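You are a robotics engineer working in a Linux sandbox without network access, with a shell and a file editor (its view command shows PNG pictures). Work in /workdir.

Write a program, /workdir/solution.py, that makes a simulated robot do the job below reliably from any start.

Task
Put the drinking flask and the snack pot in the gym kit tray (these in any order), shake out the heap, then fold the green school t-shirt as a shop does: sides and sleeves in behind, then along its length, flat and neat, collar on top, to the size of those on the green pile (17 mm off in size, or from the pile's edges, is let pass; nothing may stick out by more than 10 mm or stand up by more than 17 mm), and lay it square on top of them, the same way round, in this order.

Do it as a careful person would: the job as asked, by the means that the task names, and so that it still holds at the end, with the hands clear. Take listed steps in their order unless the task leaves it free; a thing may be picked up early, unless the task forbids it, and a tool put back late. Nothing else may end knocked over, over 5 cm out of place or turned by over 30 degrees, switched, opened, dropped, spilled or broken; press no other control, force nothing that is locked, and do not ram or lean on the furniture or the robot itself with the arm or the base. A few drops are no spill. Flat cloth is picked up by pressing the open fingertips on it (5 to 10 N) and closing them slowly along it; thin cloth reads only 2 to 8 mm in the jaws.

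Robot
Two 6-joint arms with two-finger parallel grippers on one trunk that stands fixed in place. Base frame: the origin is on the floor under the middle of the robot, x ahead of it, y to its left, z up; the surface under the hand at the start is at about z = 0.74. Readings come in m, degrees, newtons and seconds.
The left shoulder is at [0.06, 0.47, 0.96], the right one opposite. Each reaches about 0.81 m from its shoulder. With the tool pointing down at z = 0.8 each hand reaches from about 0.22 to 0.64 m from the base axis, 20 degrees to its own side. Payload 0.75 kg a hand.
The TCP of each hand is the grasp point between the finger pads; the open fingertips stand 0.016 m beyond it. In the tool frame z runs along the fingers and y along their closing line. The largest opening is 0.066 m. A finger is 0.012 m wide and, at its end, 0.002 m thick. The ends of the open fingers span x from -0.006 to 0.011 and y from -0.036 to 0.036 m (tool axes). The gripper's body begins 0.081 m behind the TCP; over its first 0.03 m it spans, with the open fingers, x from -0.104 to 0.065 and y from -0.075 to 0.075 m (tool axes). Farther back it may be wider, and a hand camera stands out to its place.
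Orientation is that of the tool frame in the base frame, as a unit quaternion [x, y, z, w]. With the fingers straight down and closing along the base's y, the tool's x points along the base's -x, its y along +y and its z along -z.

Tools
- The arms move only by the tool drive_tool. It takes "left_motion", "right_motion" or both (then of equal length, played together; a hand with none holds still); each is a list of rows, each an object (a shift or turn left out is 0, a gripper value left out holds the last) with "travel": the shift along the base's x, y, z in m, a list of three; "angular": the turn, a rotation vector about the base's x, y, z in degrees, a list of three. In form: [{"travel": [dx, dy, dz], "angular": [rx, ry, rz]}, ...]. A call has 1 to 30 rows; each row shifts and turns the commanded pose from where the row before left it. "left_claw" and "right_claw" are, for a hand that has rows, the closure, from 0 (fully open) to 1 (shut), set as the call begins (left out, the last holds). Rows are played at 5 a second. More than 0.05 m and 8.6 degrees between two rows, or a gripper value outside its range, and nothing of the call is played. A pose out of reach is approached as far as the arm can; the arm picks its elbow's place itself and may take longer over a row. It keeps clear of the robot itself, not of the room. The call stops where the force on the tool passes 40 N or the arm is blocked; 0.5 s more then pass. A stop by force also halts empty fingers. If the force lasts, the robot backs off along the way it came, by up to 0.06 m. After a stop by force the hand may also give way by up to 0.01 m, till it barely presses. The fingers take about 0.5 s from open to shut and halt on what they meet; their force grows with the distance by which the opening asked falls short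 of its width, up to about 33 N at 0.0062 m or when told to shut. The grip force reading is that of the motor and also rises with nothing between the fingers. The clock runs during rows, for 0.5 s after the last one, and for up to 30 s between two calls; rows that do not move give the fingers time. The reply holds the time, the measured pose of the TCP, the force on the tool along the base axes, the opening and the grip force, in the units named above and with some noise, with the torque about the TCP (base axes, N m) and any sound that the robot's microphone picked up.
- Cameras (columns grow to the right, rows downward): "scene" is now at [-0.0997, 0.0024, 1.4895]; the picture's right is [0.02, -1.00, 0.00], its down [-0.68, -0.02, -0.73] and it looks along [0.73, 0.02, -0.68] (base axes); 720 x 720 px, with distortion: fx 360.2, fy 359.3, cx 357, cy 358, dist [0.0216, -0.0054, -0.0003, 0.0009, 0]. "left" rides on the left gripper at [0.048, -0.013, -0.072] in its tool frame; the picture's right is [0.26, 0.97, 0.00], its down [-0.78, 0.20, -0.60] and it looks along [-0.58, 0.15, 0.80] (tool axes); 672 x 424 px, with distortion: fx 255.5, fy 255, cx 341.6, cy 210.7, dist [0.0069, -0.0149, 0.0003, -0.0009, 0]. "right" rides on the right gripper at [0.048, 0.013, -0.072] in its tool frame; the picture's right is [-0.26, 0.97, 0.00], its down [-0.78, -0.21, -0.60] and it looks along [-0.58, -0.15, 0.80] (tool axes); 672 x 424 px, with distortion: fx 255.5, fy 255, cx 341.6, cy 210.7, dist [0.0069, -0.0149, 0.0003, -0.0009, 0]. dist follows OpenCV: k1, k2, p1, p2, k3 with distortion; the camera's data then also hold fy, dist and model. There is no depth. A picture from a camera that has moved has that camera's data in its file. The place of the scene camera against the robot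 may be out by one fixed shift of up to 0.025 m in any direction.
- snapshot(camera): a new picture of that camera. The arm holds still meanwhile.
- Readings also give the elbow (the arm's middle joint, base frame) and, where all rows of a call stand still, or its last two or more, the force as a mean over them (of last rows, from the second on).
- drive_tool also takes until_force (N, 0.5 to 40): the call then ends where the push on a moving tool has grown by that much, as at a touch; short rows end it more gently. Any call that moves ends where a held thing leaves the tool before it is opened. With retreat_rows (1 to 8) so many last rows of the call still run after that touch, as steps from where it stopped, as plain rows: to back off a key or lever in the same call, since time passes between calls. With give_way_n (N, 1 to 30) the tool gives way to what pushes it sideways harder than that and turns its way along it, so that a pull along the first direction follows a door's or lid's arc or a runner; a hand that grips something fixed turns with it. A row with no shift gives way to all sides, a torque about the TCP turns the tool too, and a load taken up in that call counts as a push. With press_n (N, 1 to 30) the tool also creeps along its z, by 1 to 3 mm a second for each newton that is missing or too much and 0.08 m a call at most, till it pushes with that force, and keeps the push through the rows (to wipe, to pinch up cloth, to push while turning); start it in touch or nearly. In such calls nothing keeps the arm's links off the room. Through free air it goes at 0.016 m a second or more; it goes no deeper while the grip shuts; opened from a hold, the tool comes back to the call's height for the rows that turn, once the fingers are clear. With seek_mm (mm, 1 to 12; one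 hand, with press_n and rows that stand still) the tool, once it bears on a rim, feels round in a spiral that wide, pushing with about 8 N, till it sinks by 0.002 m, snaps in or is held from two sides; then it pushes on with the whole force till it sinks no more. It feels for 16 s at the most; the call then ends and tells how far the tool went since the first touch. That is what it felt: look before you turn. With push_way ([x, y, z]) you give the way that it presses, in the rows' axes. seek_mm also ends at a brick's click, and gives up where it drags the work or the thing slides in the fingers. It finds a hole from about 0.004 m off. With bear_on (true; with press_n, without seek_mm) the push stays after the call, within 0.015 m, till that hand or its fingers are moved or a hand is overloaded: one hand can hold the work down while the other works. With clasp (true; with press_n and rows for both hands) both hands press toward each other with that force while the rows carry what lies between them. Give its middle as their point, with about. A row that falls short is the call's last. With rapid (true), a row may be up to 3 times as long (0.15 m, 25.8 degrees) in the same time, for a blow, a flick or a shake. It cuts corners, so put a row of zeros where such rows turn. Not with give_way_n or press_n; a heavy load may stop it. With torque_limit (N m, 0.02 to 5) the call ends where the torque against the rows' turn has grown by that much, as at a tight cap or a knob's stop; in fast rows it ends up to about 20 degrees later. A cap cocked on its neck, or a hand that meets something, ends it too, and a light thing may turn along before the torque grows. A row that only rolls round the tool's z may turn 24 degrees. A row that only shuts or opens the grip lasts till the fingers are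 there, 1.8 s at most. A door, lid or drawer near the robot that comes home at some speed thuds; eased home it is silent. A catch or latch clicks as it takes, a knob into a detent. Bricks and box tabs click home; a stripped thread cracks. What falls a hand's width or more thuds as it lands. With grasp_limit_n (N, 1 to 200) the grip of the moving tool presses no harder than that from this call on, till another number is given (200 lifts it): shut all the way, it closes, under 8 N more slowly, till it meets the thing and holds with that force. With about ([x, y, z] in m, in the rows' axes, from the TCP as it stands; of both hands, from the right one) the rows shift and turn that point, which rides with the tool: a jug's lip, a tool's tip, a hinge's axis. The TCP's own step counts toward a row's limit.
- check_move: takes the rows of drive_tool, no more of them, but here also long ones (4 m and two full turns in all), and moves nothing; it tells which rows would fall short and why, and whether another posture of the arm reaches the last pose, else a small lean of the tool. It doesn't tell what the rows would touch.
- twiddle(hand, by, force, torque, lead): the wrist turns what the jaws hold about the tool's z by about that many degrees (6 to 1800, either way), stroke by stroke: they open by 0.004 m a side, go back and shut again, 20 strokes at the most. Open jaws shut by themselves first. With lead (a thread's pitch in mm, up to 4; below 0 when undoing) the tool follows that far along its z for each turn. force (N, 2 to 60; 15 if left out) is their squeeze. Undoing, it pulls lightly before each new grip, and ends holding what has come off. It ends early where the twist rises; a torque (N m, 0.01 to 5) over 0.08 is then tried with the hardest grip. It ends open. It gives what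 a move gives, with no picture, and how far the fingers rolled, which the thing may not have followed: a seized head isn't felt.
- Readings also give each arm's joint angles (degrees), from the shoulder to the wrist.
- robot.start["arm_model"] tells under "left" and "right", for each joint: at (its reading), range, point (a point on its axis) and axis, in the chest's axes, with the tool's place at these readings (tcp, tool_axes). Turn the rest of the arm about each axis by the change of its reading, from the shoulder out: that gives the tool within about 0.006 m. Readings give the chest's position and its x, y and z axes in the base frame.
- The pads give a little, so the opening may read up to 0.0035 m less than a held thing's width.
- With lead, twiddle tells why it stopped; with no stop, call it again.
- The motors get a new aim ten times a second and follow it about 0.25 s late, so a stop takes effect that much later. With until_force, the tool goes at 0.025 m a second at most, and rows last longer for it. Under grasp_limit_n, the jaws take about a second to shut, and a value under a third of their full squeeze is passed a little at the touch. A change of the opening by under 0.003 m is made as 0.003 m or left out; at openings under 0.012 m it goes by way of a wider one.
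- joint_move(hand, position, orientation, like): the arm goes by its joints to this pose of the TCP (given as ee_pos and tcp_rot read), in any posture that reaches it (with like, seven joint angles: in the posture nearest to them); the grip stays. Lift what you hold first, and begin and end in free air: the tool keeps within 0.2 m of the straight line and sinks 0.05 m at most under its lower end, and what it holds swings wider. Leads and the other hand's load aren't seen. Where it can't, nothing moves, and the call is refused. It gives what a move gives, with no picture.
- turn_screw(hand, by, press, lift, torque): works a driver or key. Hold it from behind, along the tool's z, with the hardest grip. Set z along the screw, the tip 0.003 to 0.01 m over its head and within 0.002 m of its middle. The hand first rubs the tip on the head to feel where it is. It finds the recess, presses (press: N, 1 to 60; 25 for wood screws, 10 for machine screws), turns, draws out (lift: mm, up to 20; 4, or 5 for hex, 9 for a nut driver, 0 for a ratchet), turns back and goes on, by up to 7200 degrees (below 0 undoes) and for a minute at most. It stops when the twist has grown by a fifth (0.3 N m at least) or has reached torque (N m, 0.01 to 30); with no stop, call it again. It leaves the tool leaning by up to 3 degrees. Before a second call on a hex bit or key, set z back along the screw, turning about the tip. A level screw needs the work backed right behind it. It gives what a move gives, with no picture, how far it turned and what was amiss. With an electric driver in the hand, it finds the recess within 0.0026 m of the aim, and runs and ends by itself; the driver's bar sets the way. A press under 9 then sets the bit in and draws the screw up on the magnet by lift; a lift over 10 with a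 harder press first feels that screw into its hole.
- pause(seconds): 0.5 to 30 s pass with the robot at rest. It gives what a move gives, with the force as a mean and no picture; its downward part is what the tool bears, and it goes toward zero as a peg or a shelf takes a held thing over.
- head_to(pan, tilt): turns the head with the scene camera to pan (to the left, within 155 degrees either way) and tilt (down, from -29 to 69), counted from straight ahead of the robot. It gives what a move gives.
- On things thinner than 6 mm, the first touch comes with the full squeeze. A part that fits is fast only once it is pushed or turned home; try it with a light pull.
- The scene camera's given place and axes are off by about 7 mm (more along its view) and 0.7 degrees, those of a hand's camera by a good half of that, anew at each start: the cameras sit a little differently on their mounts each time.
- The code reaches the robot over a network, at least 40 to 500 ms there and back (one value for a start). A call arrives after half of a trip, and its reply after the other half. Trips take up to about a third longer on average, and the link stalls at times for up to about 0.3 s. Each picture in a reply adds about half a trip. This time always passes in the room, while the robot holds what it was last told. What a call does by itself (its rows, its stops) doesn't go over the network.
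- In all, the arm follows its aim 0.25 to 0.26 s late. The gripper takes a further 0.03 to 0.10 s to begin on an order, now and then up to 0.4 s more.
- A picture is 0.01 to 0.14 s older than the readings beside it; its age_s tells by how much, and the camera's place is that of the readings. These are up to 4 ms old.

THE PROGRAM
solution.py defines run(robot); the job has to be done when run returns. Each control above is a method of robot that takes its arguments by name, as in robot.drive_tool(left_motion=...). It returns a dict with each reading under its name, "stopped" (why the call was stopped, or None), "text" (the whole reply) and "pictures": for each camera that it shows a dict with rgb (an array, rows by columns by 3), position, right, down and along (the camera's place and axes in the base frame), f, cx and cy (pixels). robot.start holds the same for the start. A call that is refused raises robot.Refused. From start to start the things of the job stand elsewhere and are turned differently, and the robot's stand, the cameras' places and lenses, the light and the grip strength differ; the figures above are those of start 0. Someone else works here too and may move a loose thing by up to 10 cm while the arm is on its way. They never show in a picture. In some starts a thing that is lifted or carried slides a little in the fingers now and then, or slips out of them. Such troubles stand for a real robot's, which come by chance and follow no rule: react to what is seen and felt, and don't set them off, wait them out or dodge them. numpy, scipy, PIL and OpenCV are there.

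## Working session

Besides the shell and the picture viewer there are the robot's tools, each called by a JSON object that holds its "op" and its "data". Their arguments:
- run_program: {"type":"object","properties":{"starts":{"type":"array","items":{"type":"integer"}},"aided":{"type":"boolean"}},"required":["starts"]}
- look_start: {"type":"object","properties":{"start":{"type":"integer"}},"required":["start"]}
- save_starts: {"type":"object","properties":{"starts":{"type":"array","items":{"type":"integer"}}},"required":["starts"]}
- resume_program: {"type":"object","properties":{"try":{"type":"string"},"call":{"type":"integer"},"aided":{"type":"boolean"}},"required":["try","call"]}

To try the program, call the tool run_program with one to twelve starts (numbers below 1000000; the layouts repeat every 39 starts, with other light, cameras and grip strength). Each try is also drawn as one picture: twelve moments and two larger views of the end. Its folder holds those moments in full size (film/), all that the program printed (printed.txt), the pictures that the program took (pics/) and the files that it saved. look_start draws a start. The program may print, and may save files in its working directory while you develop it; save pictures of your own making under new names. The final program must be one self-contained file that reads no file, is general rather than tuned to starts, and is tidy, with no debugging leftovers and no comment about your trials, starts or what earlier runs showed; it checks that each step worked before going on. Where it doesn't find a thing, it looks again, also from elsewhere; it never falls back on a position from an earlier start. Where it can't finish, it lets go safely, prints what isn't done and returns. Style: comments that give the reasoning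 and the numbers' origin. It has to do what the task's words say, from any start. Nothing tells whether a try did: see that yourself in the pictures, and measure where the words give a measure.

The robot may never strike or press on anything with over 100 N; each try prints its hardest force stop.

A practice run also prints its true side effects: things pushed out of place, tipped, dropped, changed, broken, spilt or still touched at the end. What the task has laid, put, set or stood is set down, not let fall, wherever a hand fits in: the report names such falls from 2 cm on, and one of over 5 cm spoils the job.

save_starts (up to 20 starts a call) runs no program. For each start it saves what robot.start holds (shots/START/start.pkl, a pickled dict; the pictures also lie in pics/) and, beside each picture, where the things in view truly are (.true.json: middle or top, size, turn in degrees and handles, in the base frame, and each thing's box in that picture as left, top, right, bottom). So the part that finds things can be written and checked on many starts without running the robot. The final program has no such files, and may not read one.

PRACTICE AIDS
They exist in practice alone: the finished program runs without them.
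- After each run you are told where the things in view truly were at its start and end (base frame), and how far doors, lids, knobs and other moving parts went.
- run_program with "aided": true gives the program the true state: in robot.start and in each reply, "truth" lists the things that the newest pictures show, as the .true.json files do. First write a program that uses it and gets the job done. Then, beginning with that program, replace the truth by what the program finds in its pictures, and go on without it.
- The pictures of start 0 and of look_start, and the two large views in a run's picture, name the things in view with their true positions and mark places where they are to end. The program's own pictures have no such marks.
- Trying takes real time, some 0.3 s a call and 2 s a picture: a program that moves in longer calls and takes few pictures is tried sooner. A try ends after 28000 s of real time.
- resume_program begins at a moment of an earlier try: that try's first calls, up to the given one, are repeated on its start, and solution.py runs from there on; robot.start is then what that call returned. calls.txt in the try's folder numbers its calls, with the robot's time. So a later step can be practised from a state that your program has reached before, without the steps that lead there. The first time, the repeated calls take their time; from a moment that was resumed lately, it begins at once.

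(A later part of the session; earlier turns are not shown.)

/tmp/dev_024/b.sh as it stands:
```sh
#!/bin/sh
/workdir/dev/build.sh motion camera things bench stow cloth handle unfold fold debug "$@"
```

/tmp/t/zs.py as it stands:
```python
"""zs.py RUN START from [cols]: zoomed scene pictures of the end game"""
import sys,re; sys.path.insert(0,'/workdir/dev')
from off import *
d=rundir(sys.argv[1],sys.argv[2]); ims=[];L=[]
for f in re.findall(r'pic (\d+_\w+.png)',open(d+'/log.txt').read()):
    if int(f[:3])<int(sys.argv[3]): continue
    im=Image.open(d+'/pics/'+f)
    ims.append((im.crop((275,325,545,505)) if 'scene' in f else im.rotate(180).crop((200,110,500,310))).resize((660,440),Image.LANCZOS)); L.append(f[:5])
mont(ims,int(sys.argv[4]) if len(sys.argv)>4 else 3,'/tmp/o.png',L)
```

View /tmp/o.png

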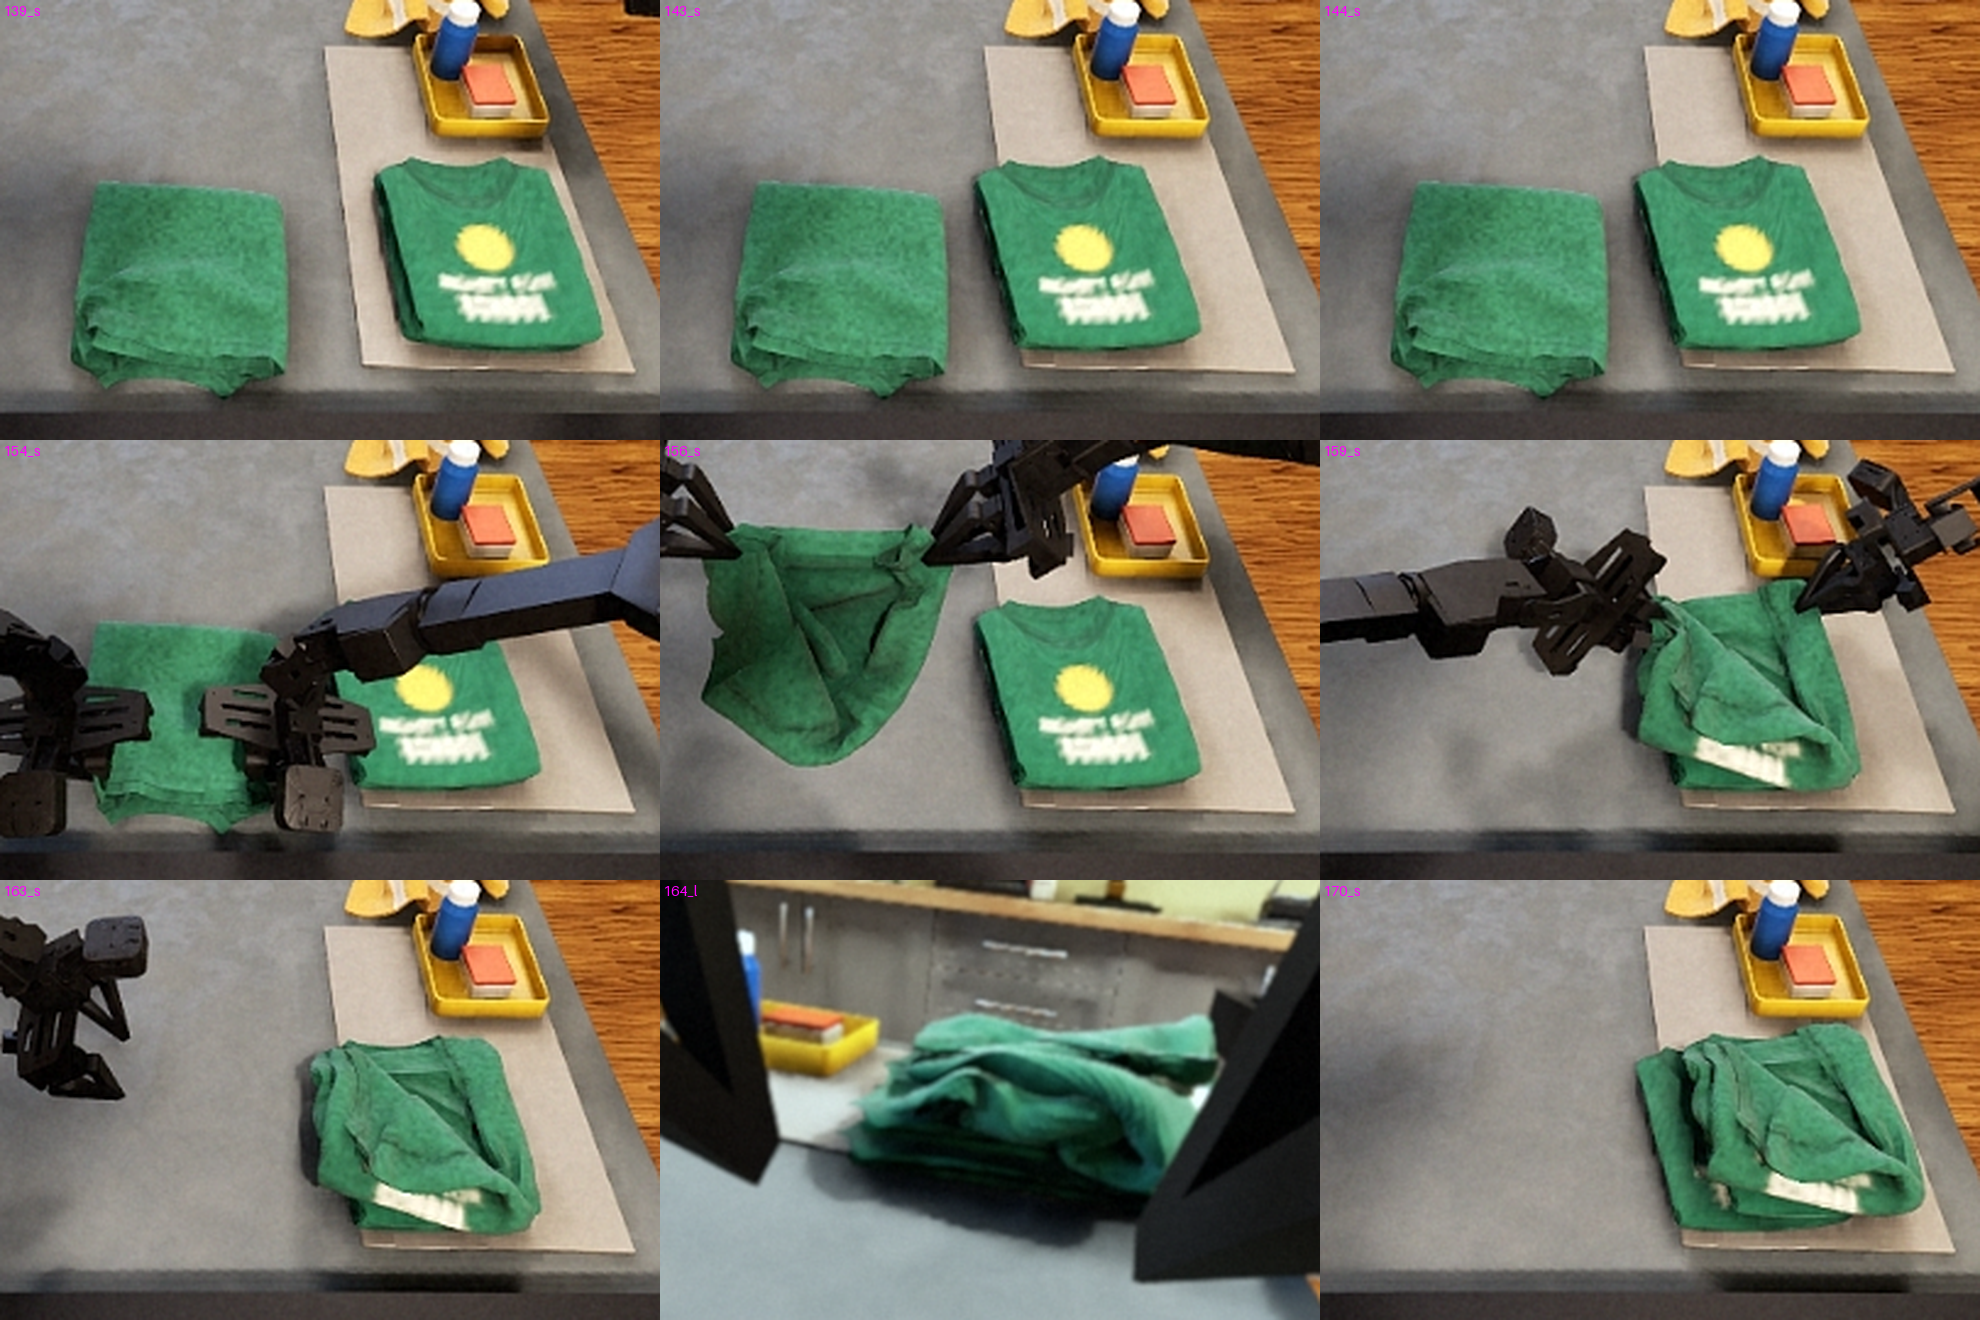

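```bash
cd /workdir; cp dev/fold.py /tmp/fold_037.py; cut -c1-220 runs/032_start46/log.txt | tail -30; python3 /tmp/t/zs.py 032 46 139; cp /tmp/o.png /tmp/o32.png;  cut -c1-220 runs/029_start46/log.txt | grep -A7 PACKET;  python3 /tmp/t/zs.py 029 46 139
```

```text
[ 113|189.6] fold_length  L [0.293 0.09  0.766] e=[2 3 6] l=34 F=[ 2 -1  3] w=3.1 R [ 0.287 -0.074  0.762] e=[ 0 -1  2] l=34 F=[2 1 3] w=4.8
  pic 136_scene.png [[0.25, 0.063, 0.761], [0.255, -0.058, 0.761], [0.34, 0.059, 0.751], [0.337, -0.032, 0.755]] [0.251, 0.021, 0.742] open 0.29 top 0.78
[ 127|190.9] grip         L [0.291 0.092 0.76 ] e=[0 5 1] l=33 F=[-3  4  5] w=16.3 R [ 0.286 -0.075  0.761] e=[-1 -2  2] l=34 F=[ 1 -1  4] w=15.6
[ 134|193.3] wipe_off     L [0.336 0.193 0.863] e=[-4  3 -7] l=13 F=[ 0 -1 -6] w=16.3 R [ 0.332 -0.194  0.862] e=[-8 -4 -8] l=14 F=[-1  1 -6] w=15.6
  pic 139_scene.png [[0.248, 0.071, 0.747], [0.251, -0.062, 0.749], [0.34, 0.06, 0.751], [0.337, -0.032, 0.755]] [0.251, 0.021, 0.742] open 0.3 top 0.78
PACKET [ 0.232  0.013 -0.247] 0.225 [0.204 0.204 0.206 0.206 0.206 0.204 0.206]
[ 139|196.0] pinch        L [0.295 0.1   0.784] e=[0 1 6] l=7 F=[-1 -2  4] w=57.8 R [ 0.293 -0.075  0.779] e=[-1 -4  1] l=8 F=[-1 -1  5] w=57.8
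[ 143|197.2] pinch        L [0.295 0.1   0.755] e=[1 1 5] l=7 F=[ 2 -2  4] w=57.8 R [ 0.293 -0.075  0.755] e=[-2 -7  0] l=8 F=[-4 -7  4] w=57.8
[ 155|198.8] press        L [0.295 0.099 0.744] e=[ 1  1 -6] l=8 F=[-2  2 17] w=58.5 R [ 0.293 -0.073  0.743] e=[ -1  -5 -12] l=8 F=[-4 -8 11] w=58.5
[ 174|200.5] grip         L [0.295 0.091 0.745] e=[ 0 -7  7] l=9 F=[-3  0 11] w=7.8 R [ 0.29  -0.062  0.745] e=[-4  6  8] l=9 F=[0 3 8] w=6.5
  pic 144_scene.png [[0.248, 0.074, 0.746], [0.252, -0.064, 0.751], [0.337, 0.058, 0.751], [0.33, -0.035, 0.751]] [0.253, 0.021, 0.742] open 0.27 top 0.783
[ 214|204.4] lay_on_pile  L [0.356 0.087 0.984] e=[ -7  -5 -12] l=50 F=[ 0 -4 -7] w=7.1 R [ 0.353 -0.058  0.986] e=[-10   5 -10] l=50 F=[ 2  7 -5] w=6.1
  pic 146_scene.png [[0.348, 0.05, 1.012], [0.351, -0.036, 1.017], [0.359, 0.053, 0.93], [0.362, -0.02, 0.924]] [0.301, 0.022, 0.97] open 0.1 top 1.023
  locate pile [ 0.37  -0.285 -0.039] q=0.63 err [-8. 11.]
END 46 59 pile [ 0.37  -0.285 -0.049] half 0.078
[ 275|210.4] lay_on_pile  L [ 0.367 -0.208  0.889] e=[ -7   0 -10] l=59 F=[-8 13  2] w=7.1 R [ 0.368 -0.359  0.904] e=[-6  4  5] l=60 F=[-6  3  3] w=5.4
  pic 148_scene.png [[0.377, -0.235, 0.932], [0.398, -0.344, 0.927], [0.339, -0.25, 0.837], [0.341, -0.323, 0.836]] [0.341, -0.282, 0.91] open 0.18 top 0.94
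[ 288|211.7] grip         L [ 0.374 -0.205  0.888] e=[  0   2 -10] l=59 F=[-3  6  2] w=28.2
[ 303|213.4] lay_on_pile  L [ 0.354 -0.161  0.944] e=[  1   0 -25] l=58 F=[  7 -14  -3] w=28.2
  pic 151_scene.png [[0.45, -0.31, 0.801], [0.401, -0.346, 0.924], [0.357, -0.278, 0.797], [0.337, -0.341, 0.828]] [0.414, -0.294, 0.852] open 0.22 top 0.939
[ 325|215.5] lay_on_pile  R [ 0.422 -0.363  0.823] e=[-3  0  4] l=59 F=[-6  1  3] w=5.4
  pic 153_scene.png [[0.452, -0.309, 0.797], [0.46, -0.359, 0.825], [0.358, -0.277, 0.798], [0.348, -0.353, 0.792]] [0.425, -0.314, 0.826] open 0.23 top 0.845
[ 339|217.0] grip         R [ 0.423 -0.363  0.822] e=[-2  0  4] l=59 F=[-5  1  4] w=27.5
[ 351|218.8] lay_on_pile  R [ 0.42  -0.411  0.884] e=[-4  3 -5] l=59 F=[ 1  1 -7] w=27.5
  pic 156_scene.png [[0.452, -0.31, 0.798], [0.456, -0.424, 0.762], [0.358, -0.277, 0.798], [0.347, -0.353, 0.793]] [0.424, -0.314, 0.828] open 0.27 top 0.839
[ 361|221.2] lay_on_pile  L [ 0.379 -0.02   0.856] e=[-1  0 -4] l=36 F=[-1  1  2] w=66.0 R [ 0.33  -0.552  0.962] e=[ 0 -2  2] l=1 F=[ 8 -4  1] w=65.6
  pic 158_scene.png [[0.452, -0.31, 0.798], [0.456, -0.423, 0.762], [0.358, -0.277, 0.798], [0.347, -0.353, 0.793]] [0.424, -0.314, 0.828] open 0.27 top 0.839
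  pic 159_left.png
END shirt [0.351, -0.315, 0.8] [[0.257, -0.399, 0.801], [0.446, -0.438, 0.75], [0.476, -0.275, 0.796], [0.27, -0.21, 0.804]] 0.839
END pile [([0.378, -0.296, 0.777], -90.0), ([0.388, -0.293, 0.756], -93.0)]
PACKET [ 0.228  0.016 -1.82 ] 0.23 [0.197 0.197 0.197 0.196 0.19  0.188 0.189]
[ 890|196.0] pinch        L [0.302 0.099 0.783] e=[2 2 5] l=9 F=[ 1 -1  5] w=54.7 R [ 0.294 -0.072  0.78 ] e=[-1 -1  2] l=9 F=[2 1 4] w=54.7
[ 896|197.2] pinch        L [0.301 0.098 0.756] e=[2 3 6] l=9 F=[ 2 -2  4] w=54.7 R [ 0.294 -0.072  0.756] e=[-2 -2  2] l=9 F=[1 2 4] w=54.7
[ 908|198.8] press        L [0.301 0.098 0.744] e=[ 3  3 -6] l=9 F=[ 0  0 12] w=55.1 R [ 0.294 -0.072  0.744] e=[ -2  -2 -10] l=9 F=[-2 -4 12] w=55.1
[ 920|200.1] pinch        L [0.301 0.093 0.742] e=[3 5 4] l=9 F=[-4  9 10] w=34.0 R [ 0.295 -0.065  0.743] e=[ 0 -2  5] l=10 F=[-4 -9 10] w=34.0
[ 931|201.3] pinch        L [0.302 0.084 0.744] e=[4 3 5] l=9 F=[-4  8 10] w=15.6 R [ 0.296 -0.057  0.745] e=[ 0 -1  7] l=10 F=[-5 -7 11] w=16.0
[ 951|203.1] grip         L [0.302 0.082 0.744] e=[4 1 6] l=9 F=[-3  5 12] w=8.2 R [ 0.295 -0.056  0.745] e=[-1  0  7] l=10 F=[-2 -5 11] w=6.5
  pic 149_left.png
```

View /tmp/o32.png

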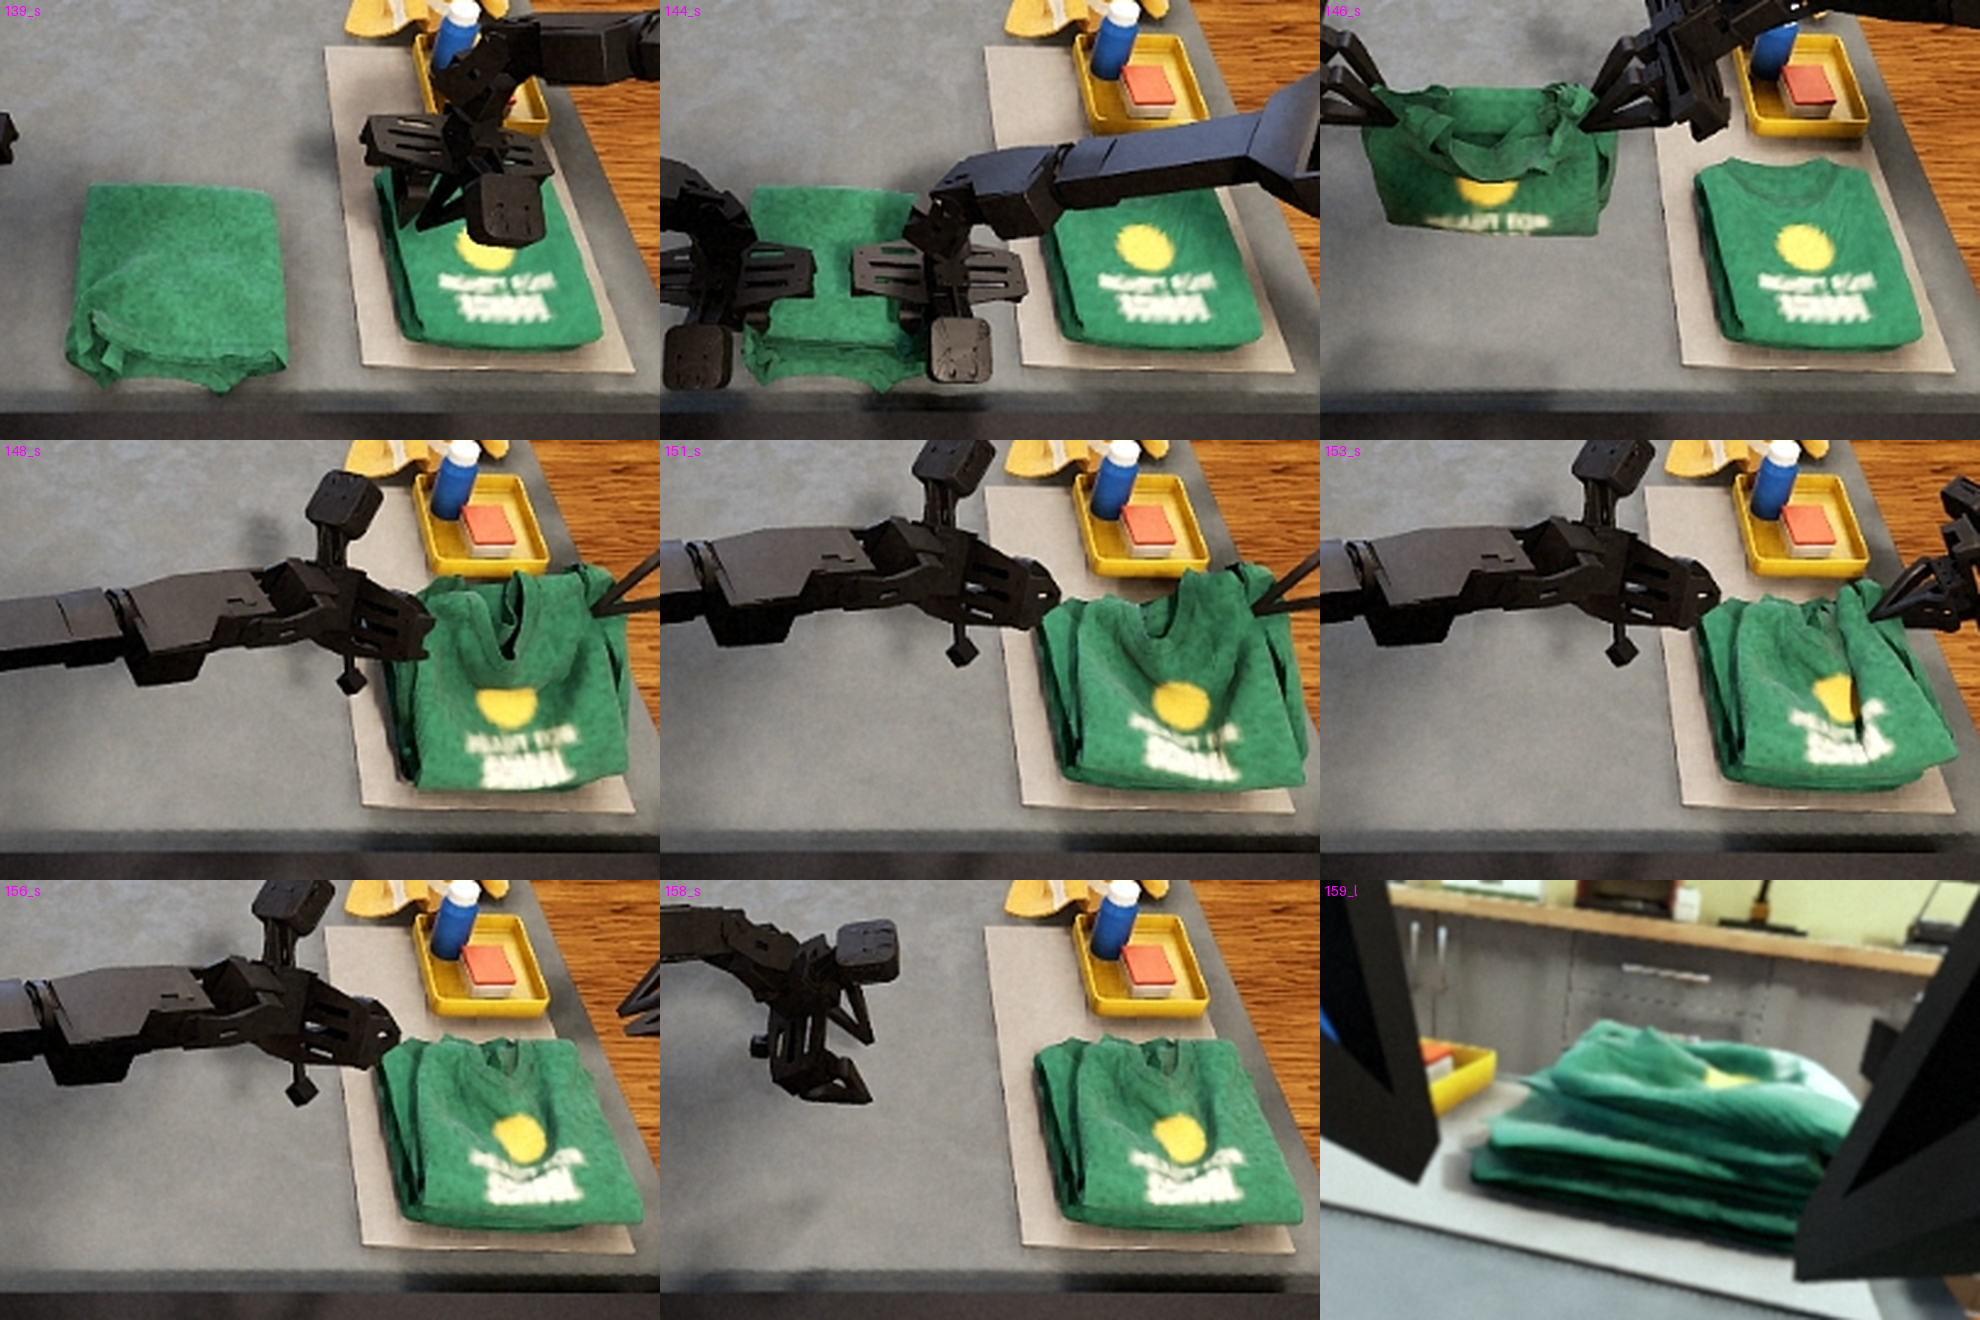

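```bash
cd /workdir/dev; wc -l *.py; cat b.sh; cat fold.py
```

```text
  123 bench.py
   23 cam.py
   97 camera.py
  176 cloth.py
   66 debug.py
   13 e1.py
   24 fake.py
  266 fold.py
  123 handle.py
   33 job.py
  141 lib0.py
    6 m1.py
    9 mont.py
  199 motion.py
   27 off.py
   11 sheet.py
  113 stow.py
   25 t_cal.py
   29 t_col.py
   22 t_th.py
  106 things.py
   98 unfold.py
 1730 total
#!/bin/sh
/workdir/dev/build.sh motion camera things bench stow cloth handle unfold fold job debug "$@"


# ----------------------------------------------------------------------------------------------
# Folding
# ----------------------------------------------------------------------------------------------
# The shirt lies across the table, its collar at either hand.
SLIDE = 3               # newtons: enough to take the cloth along, which slides on the table as a whole


def print_faces_robot(bench):
    view, left, right = bench.look(), bench.tip("left"), bench.tip("right")
    share, drop = np.meshgrid(np.linspace(-0.2, 1.2, 100), np.linspace(-0.05, 0.40, 90))
    sheet = right + (left - right) * share[..., None] - UP * drop[..., None]
    cells = printed(view.sample(likeness(view, bench.balance, *GREEN), sheet), view.sample(view.rgb, sheet)).sum()
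    log('print cells', cells)  #dbg
    return cells > 40       # the sun alone fills some 150 of these cells


def lay_by_side(bench, collar_hand, face_down, faces_robot=None):
    """Held at hem and shoulder, the shirt hangs with what lies beyond the grips folded over. It is laid
    towards the robot or away, whichever gives the wanted face. Returns the side that lies open."""
    ys = {"right": -0.095, "left": bench.span() + 0.012 - 0.095}
    swing = 90 - bearing(bench.spot("left") - bench.spot("right"))      # the fingers turn with the fold
    out = {hand: outwards(hand, (0.45, ys[hand])) for hand in HANDS}
    yaws = {hand: out[hand] + np.clip(wrap(yaw_of(bench.wish[hand]) + swing - out[hand]), -100, 100) for hand in HANDS}
    hang(bench, abreast(ys, [(0.42, 0.46)], yaws), shakes=1)
    if faces_robot is None:
        faces_robot = print_faces_robot(bench)
    free = FAR if faces_robot == face_down else NEAR
    paths = abreast(ys, LAY[free], yaws)
    for hand in HANDS:
        paths[hand][-1][0][1] -= SIDE[hand] * 0.005
    if free == FAR and collar_hand == "right":      # laid askew, the far sleeve comes within its reach
        for (tip, _), shift in zip(paths["left"][2:], (0.02, 0.045, 0.06)):
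            tip[:2] += (shift, -shift / 12)
    spread(bench, paths)
    return free


def first_side(bench, hem_hand, collar_hand):
    """Lifted face up by a fold line, the shirt lets that side and its sleeve drop behind it. It ends
    face down with them on top. Returns its picture, its pose, its open side and where the crease is."""
    face_down, faces_robot, held = False, None, SHOULDER_GRIP
    for attempt in range(6):
        free = lay_by_side(bench, collar_hand, face_down, faces_robot)
        side = free * SIDE[collar_hand]
        hem, yaw = bench.spot(hem_hand), bearing(bench.spot(collar_hand) - bench.spot(hem_hand))
        wipe_off(bench, np.array([free, 0.0]))
        cloth, edge = see_shirt(bench), EDGE[EDGE[:, 1] * side > 0.03 - FOLD_LINE]
        pose = cloth.fit(np.r_[hem + turned((-0.015, held * side), yaw), yaw], edge)
        astray = np.mean(np.abs(cloth.gaps(on_shirt(pose, edge))) > 0.012)
        crease = (cloth.sides(pose, np.linspace(0.03, 0.36, 7)) * -side).max(1)
        log('FLAT', face_down, free, np.round(pose, 3).tolist(), 'astray', round(astray, 2), 'crease', np.round(crease, 3), 'print', len(cloth.print))  #dbg
        if astray > 0.45:
            raise Trouble("the shirt does not lie flat")
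        # The print fills 1400 cells. Later on, a side that is folded in front may hide it.
        face_down = len(cloth.print) < 60 and (face_down or attempt == 0)
        if face_down and astray < 0.2 and np.abs(crease - PACKET_WIDE / 2).max() < 0.02:
            return cloth, pose, side, np.median(crease)
        grips = {}
        for hand, end, sense in ((hem_hand, 0.0, 1), (collar_hand, 0.40, -1)):
            inwards = way(pose[2]) * sense
            line = on_shirt(pose, (end, FOLD_LINE * side)) + np.arange(-0.03, 0.04, 0.001)[:, None] * inwards
            grips[hand] = (line[np.argmax(cloth.gaps(line) < 0)], inwards, bearing(inwards))
        take_hold(bench, grips)
        face_down, faces_robot, held = not face_down, face_down == (free == NEAR), FOLD_LINE
    raise Trouble("the first side does not fold")


def second_side(bench, hands, cloth, pose, side, crease):
    """Turns the open side over by the hem's corner and the sleeve's tip. The fingers close across the
    fold, so that the cloth has only to bend at their ends, not to twist."""
    out, grips = way(pose[2] + 90) * side, {}
    for hand, part in zip(hands, ("hem", "sleeve")):
        tip, inner = on_shirt(pose, CORNERS[part, side])
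        corner = cloth.corner_near(tip, inner)
        if corner is None:
            raise Trouble(f"the {part} is not where it should be")
        log('SIDE2', np.round(in_shirt(pose, corner), 3))  #dbg
        grips[hand] = (corner, unit(inner - tip), pose[2])
    take_hold(bench, grips)
    paths = {}
    for hand, rolled in zip(hands, (-0.004, 0.016)):        # the sleeve has the other to roll over
        # Shutting, the inner finger has drawn the whole shirt after it by half the opening.
        start = bench.spot(hand)
        reach = (start - pose[:2]) @ out - (PACKET_WIDE - crease) - PINCH / 2 - rolled / 2
        paths[hand] = [(at(start - out * 2 * reach * share, rise * reach + above), None) for share, rise, above in
                       ((0.15, 0.45, 0.025), (0.5, 0.75, 0.025), (0.85, 0.4, 0.016), (1, 0, 0.012))]
    carry(bench, paths, speed=0.13, rows=[2, 3, 3, 2])
    bench.look()  #dbg
    wipe_off(bench, -out, {hand: (PARK[hand], tool(-30 * SIDE[hand])) for hand in HANDS})


def see_strip(bench, yaw):
    cloth = see_shirt(bench, 0.008)
    pose, length, widths = cloth.oblong(yaw)
    log('STRIP', np.round(pose, 3), round(length, 3), np.round(widths, 3))  #dbg
    if abs(length - SHIRT_LONG) > 0.04 or np.abs(widths - PACKET_WIDE).max() > 0.03:
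        raise Trouble("the sides are not folded in neatly")
    return cloth, pose


def slide_strip(bench, pose, sense):
    """The shut fingers press on the strip and slide it round by the side `sense`, till it lies straight
    ahead with the collar at the table's near edge."""
    start, end = on_shirt(pose, (SHIRT_LONG / 2, 0)), np.array([TABLE_X[0] + SHIRT_LONG / 2, 0.0])
    turn = wrap(180 - pose[2]) * 1.07       # soft arms and cloth give back some of it

    def hands_at(share, heights):
        yaw = pose[2] + turn * share
        # On the way its corners stay on the table and off the board.
        x = max(start[0] + (end[0] - start[0]) * share, TABLE_X[0] - 0.01 + np.abs(way(yaw)) @ (SHIRT_LONG, PACKET_WIDE) / 2)
        middle = np.array([x, end[1] + (start[1] - end[1]) * math.cos(share * math.pi / 2)])
        spots = {hand: middle + way(yaw) * 0.115 * sense * SIDE[hand] for hand in HANDS}
        return {hand: (at(spots[hand], heights[hand]),
                       tool(yaw - 135 * sense - 50 * SIDE[hand], 10, outwards(hand, spots[hand]))) for hand in HANDS}

    above, low = (hands_at(0, dict.fromkeys(HANDS, height)) for height in (0.1, 0.04))
    bench.go({hand: [above[hand], low[hand]] for hand in HANDS}, claw=1)
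    bench.move({hand: [(at(low[hand][0], 0.014) - bench.lag(hand), None)] for hand in HANDS}, speed=0.06)
    bench.press(HANDS, SLIDE, rows=4)
    steps = [hands_at(share, {hand: bench.aim[hand][0][2] - TABLE for hand in HANDS}) for share in np.arange(1, 7) / 6]
    bench.go({hand: [step[hand] for step in steps] for hand in HANDS}, speed=0.09, press_n=SLIDE, push_way=[0, 0, -1])
    bench.go({hand: [(bench.aim[hand][0] + UP * 0.09, None), (at((0.44, 0.24 * SIDE[hand]), 0.15), tool(-50 * SIDE[hand], 15))]
              for hand in HANDS}, claw=closure(PINCH))


VARIANT = [0]  #dbg
def end_grips(cloth, pose):
    """The outer finger starts on the table beyond the corner, or it would gather only the flap."""
    sides, grips = cloth.sides(pose, [0.03])[0], {}
    for hand, side in zip(HANDS, sides):
        inwards = way(pose[2] + 45 * SIDE[hand])
        grips[hand] = (on_shirt(pose, (0, side)) - inwards * 0.002, inwards, bearing(inwards) + 90)
    return grips


def turn_strip(bench, collar_hand):
    """Both hands reach both of its ends only if it lies straight ahead. Returns its picture and pose."""
    sense = SIDE[collar_hand]
    cloth, pose = see_strip(bench, 90 * sense)
    for attempt in range(3):
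        slide_strip(bench, pose, sense)
        cloth, pose = see_strip(bench, 180 * sense)
        if abs(wrap(pose[2] - 180)) < 8 and all(in_reach(hand, point + inwards * INSET)
                                                for hand, (point, inwards, _) in end_grips(cloth, pose).items()):
            return cloth, pose
    raise Trouble("the shirt does not slide into place")


def fold_length(bench, cloth, pose):
    """The hem goes over onto the shoulders, so the sleeves stay flat where they lie."""
    take_hold(bench, end_grips(cloth, pose), 0.05)
    # Held nearly as wide as it lies, the hem does not sag, and its plies stay together.
    frame, half = from_other_end(pose, SHIRT_LONG), np.ptp(cloth.sides(pose, [0.03])) / 2 - 0.011
    # Drawn out a little first, the strip lies taut and leaves room at the platform for the next grip.
    drawn = np.mean([in_shirt(frame, bench.spot(hand))[0] for hand in HANDS]) + 0.05
    end = drawn - 2 * (SHIRT_LONG - PACKET_LONG - 0.016)        # the grip and the crease take up the rest
    # The hem comes down steeply, as it would drag the lower half along once it lay on it.
    # Its last centimetre does just that, which smooths it.
    stations = [(drawn, 0.035, 135, 30)] * 2 + [(end + ahead, *rest) for ahead, *rest in (
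        (0.31, 0.11, 118, 42), (0.19, 0.16, 90, 40), (0.075, 0.135, 62, 38), (0.022, 0.07, 45, 36), (0, 0.025, 40, 34), (-0.012, 0.02, 38, 34))]
    carry(bench, {hand: [(at(on_shirt(frame, (ahead, half * SIDE[hand])), height),
                          side_turn(hand, frame[2] - 90 * SIDE[hand], roll, lean) if ahead < drawn else None)
                         for ahead, height, roll, lean in stations] for hand in HANDS}, speed=0.14)
    bench.look()  #dbg
    wipe_off(bench, {hand: way(frame[2] + 160 * SIDE[hand]) * 1.3 for hand in HANDS},
             {hand: (PARK[hand], tool(-40 * SIDE[hand])) for hand in HANDS}, rise=0.008)


def side_turn(hand, towards, roll, lean):
    """The tool's turn for a hand that points `towards` the cloth from its side. `roll` runs from 180
    to 0 degrees as the cloth is turned over."""
    return tool(towards - SIDE[hand] * (90 - roll), lean, towards)


HELD_FROM_END, HELD_HALF = 0.052, 0.063     # the side grips: from the collar's end and from the middle line
LAY_REACH = 0.755       # from the left shoulder, with the fingers just over the pile


def push_pile(bench, aside):
    """The right hand's open fingertips push the pile so far to the left. Two points, low down, keep it square."""
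    push = way(bench.pile[2] + 90) * np.sign(aside)
    turn = tool(bench.pile[2] + 90, 25, bearing(push))      # leant, the fingers keep off the shirt on top
    touch = at(bench.pile[:2] - push * (PACKET_WIDE / 2 + FINGER_EDGE), BOARD + 0.012)
    along, push = turn.apply(UP), np.r_[push, 0]
    start, end = touch - push * 0.025, touch + push * abs(aside)
    bench.go({"right": [(at(bench.aim["right"][0], max(bench.aim["right"][0][2] - TABLE, 0.16)), None),
                        (start - along * 0.15, turn), (start - along * 0.03, None)]}, claw=0)
    lag = bench.lag("right")
    bench.go({"right": [(start - lag, None), (end - lag, None), (None, None)]}, speed=0.06)
    log('PUSHED', np.round(bench.tip("right") - end, 3))  #dbg
    bench.go({"right": [(end - lag - push * 0.02, None), (end - push * 0.02 - along * 0.15, None), (PARK["right"] + (0, -0.1, 0), tool(40))]})
    bench.pile = bench.pile + push * abs(aside)


def draw_pile_near(bench):
    """The left arm is too short for the pile's far end, so the pile comes up to 9 cm to meet it.
    Returns how far it has come."""
    home = bench.pile = bench.find("pile", near=(bench.pile, 0.13))
    for attempt in range(3):
        ahead, aside = on_shirt(bench.pile, (PACKET_LONG / 2 - HELD_FROM_END + 0.01, HELD_HALF)) - SHOULDER["left"][:2]
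        short = -aside - math.sqrt(LAY_REACH ** 2 - ahead ** 2)
        if short < 0:
            return bench.pile[1] - home[1]
        push_pile(bench, short + 0.012)
        bench.pile = bench.find("pile", near=(bench.pile, 0.13))
    raise Trouble("the pile does not slide")


def take_packet(bench):
    """The hands take the face-down packet by its sides, where they get both hem and shoulders."""
    cloth = see_shirt(bench, 0.012)
    pose, length, widths = cloth.oblong(180)
    pose, length = from_other_end(pose, length), length - 0.008     # the crease's roll hides so much table
    log('PACKET', np.round(pose, 3), round(length, 3), np.round(widths, 3))  #dbg
    if abs(length - PACKET_LONG) > 0.03 or np.abs(widths - PACKET_WIDE).max() > 0.035:
        raise Trouble("the length is not folded neatly")
    opening, middle = 0.054, cloth.sides(pose, [HELD_FROM_END]).mean()
    inwards = {hand: pose[2] - 90 * SIDE[hand] for hand in HANDS}
    poses = {hand: (on_shirt(pose, (HELD_FROM_END, middle + (HELD_HALF + opening / 2) * SIDE[hand])),
                    side_turn(hand, inwards[hand], 0, 12)) for hand in HANDS}
    bench.go({hand: [(at((0.32, 0.2 * SIDE[hand]), 0.15), side_turn(hand, inwards[hand], 60, 12))] for hand in HANDS})
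    if len(pinch(bench, poses, opening, 0.008, inwards)) < 2:
        raise Trouble("the fingers get no hold of the folded shirt")
    bench.look()  #dbg
    return pose, length


def lay_on_pile(bench):
    """Lifted by its open end, the packet hangs with its flaps locked in. Its crease is set on the
    pile's near edge and the collar laid down away from the robot, which turns it face up."""
    pose, length = take_packet(bench)
    hanging, half, top = length - HELD_FROM_END, bench.span() / 2 + 0.003, BOARD + PILE_TALL
    start = np.r_[(bench.spot("left") + bench.spot("right")) / 2, pose[2]]

    def follow(frame, stations, speed, lags=dict.fromkeys(HANDS, 0)):
        paths = {hand: [] for hand in HANDS}
        for hand in HANDS:
            for ahead, height, roll, lean in stations:
                spot = on_shirt(frame, (ahead, half * SIDE[hand]))
                # Nearly at its full length over the pile, the left arm must point the way it reaches.
                towards = outwards(hand, spot) if hand == "left" and frame is not start else frame[2] - 90 * SIDE[hand]
                paths[hand].append((at(spot, height) - lags[hand], side_turn(hand, towards, roll, lean)))
        carry(bench, paths, speed=speed)

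    over = top + hanging + 0.045
    follow(start, [(0, 0.025, 5, 25), (0.015, 0.07, 30, 38), (0.07, 0.14, 70, 45), (0.07, over, 95, 50)], 0.13)
    seen, fit = locate(bench.look(), bench.balance, "pile", bench.pile, 0.13)
    if fit > FOUND and np.linalg.norm(seen[:2] - bench.pile[:2]) > 0.012:
        bench.pile = seen
    crease = np.r_[on_shirt(bench.pile, (0.008 - length / 2, 0)), bench.pile[2]]

    def arc(angle):
        ahead, rise = way(angle) * (hanging - 0.01 - 0.012 * min(angle / 45, 1))
        return 0.01 + ahead, top + 0.01 + rise, min(195 - angle, 180), 55

    log('END', 'pile', np.round(bench.pile, 3), 'half', round(half, 3))  #dbg
    follow(crease, [(0.01, over, 100, 55)] + [arc(angle) for angle in (90, 65, 42, 22)], 0.12)
    follow(crease, [arc(6)], 0.06, {hand: bench.lag(hand) for hand in HANDS})
    bench.look()  #dbg
    let_go(bench, HANDS, 0.028)
    backs = {hand: bench.aim[hand][0] - bench.turn(hand).apply(UP) * (0.07, 0.07, 0.04) for hand in HANDS}
    bench.go({hand: [(back, None), (back + UP * 0.06, None)] for hand, back in backs.items()}, speed=0.12)
    bench.go({"left": [(at((0.38, 0.06), 0.13), tool(-90, 35))], "right": [(PARK["right"] + (0, -0.1, 0), tool(0))]}, claw=0)
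    bench.look(); bench.picture("left")  #dbg
```

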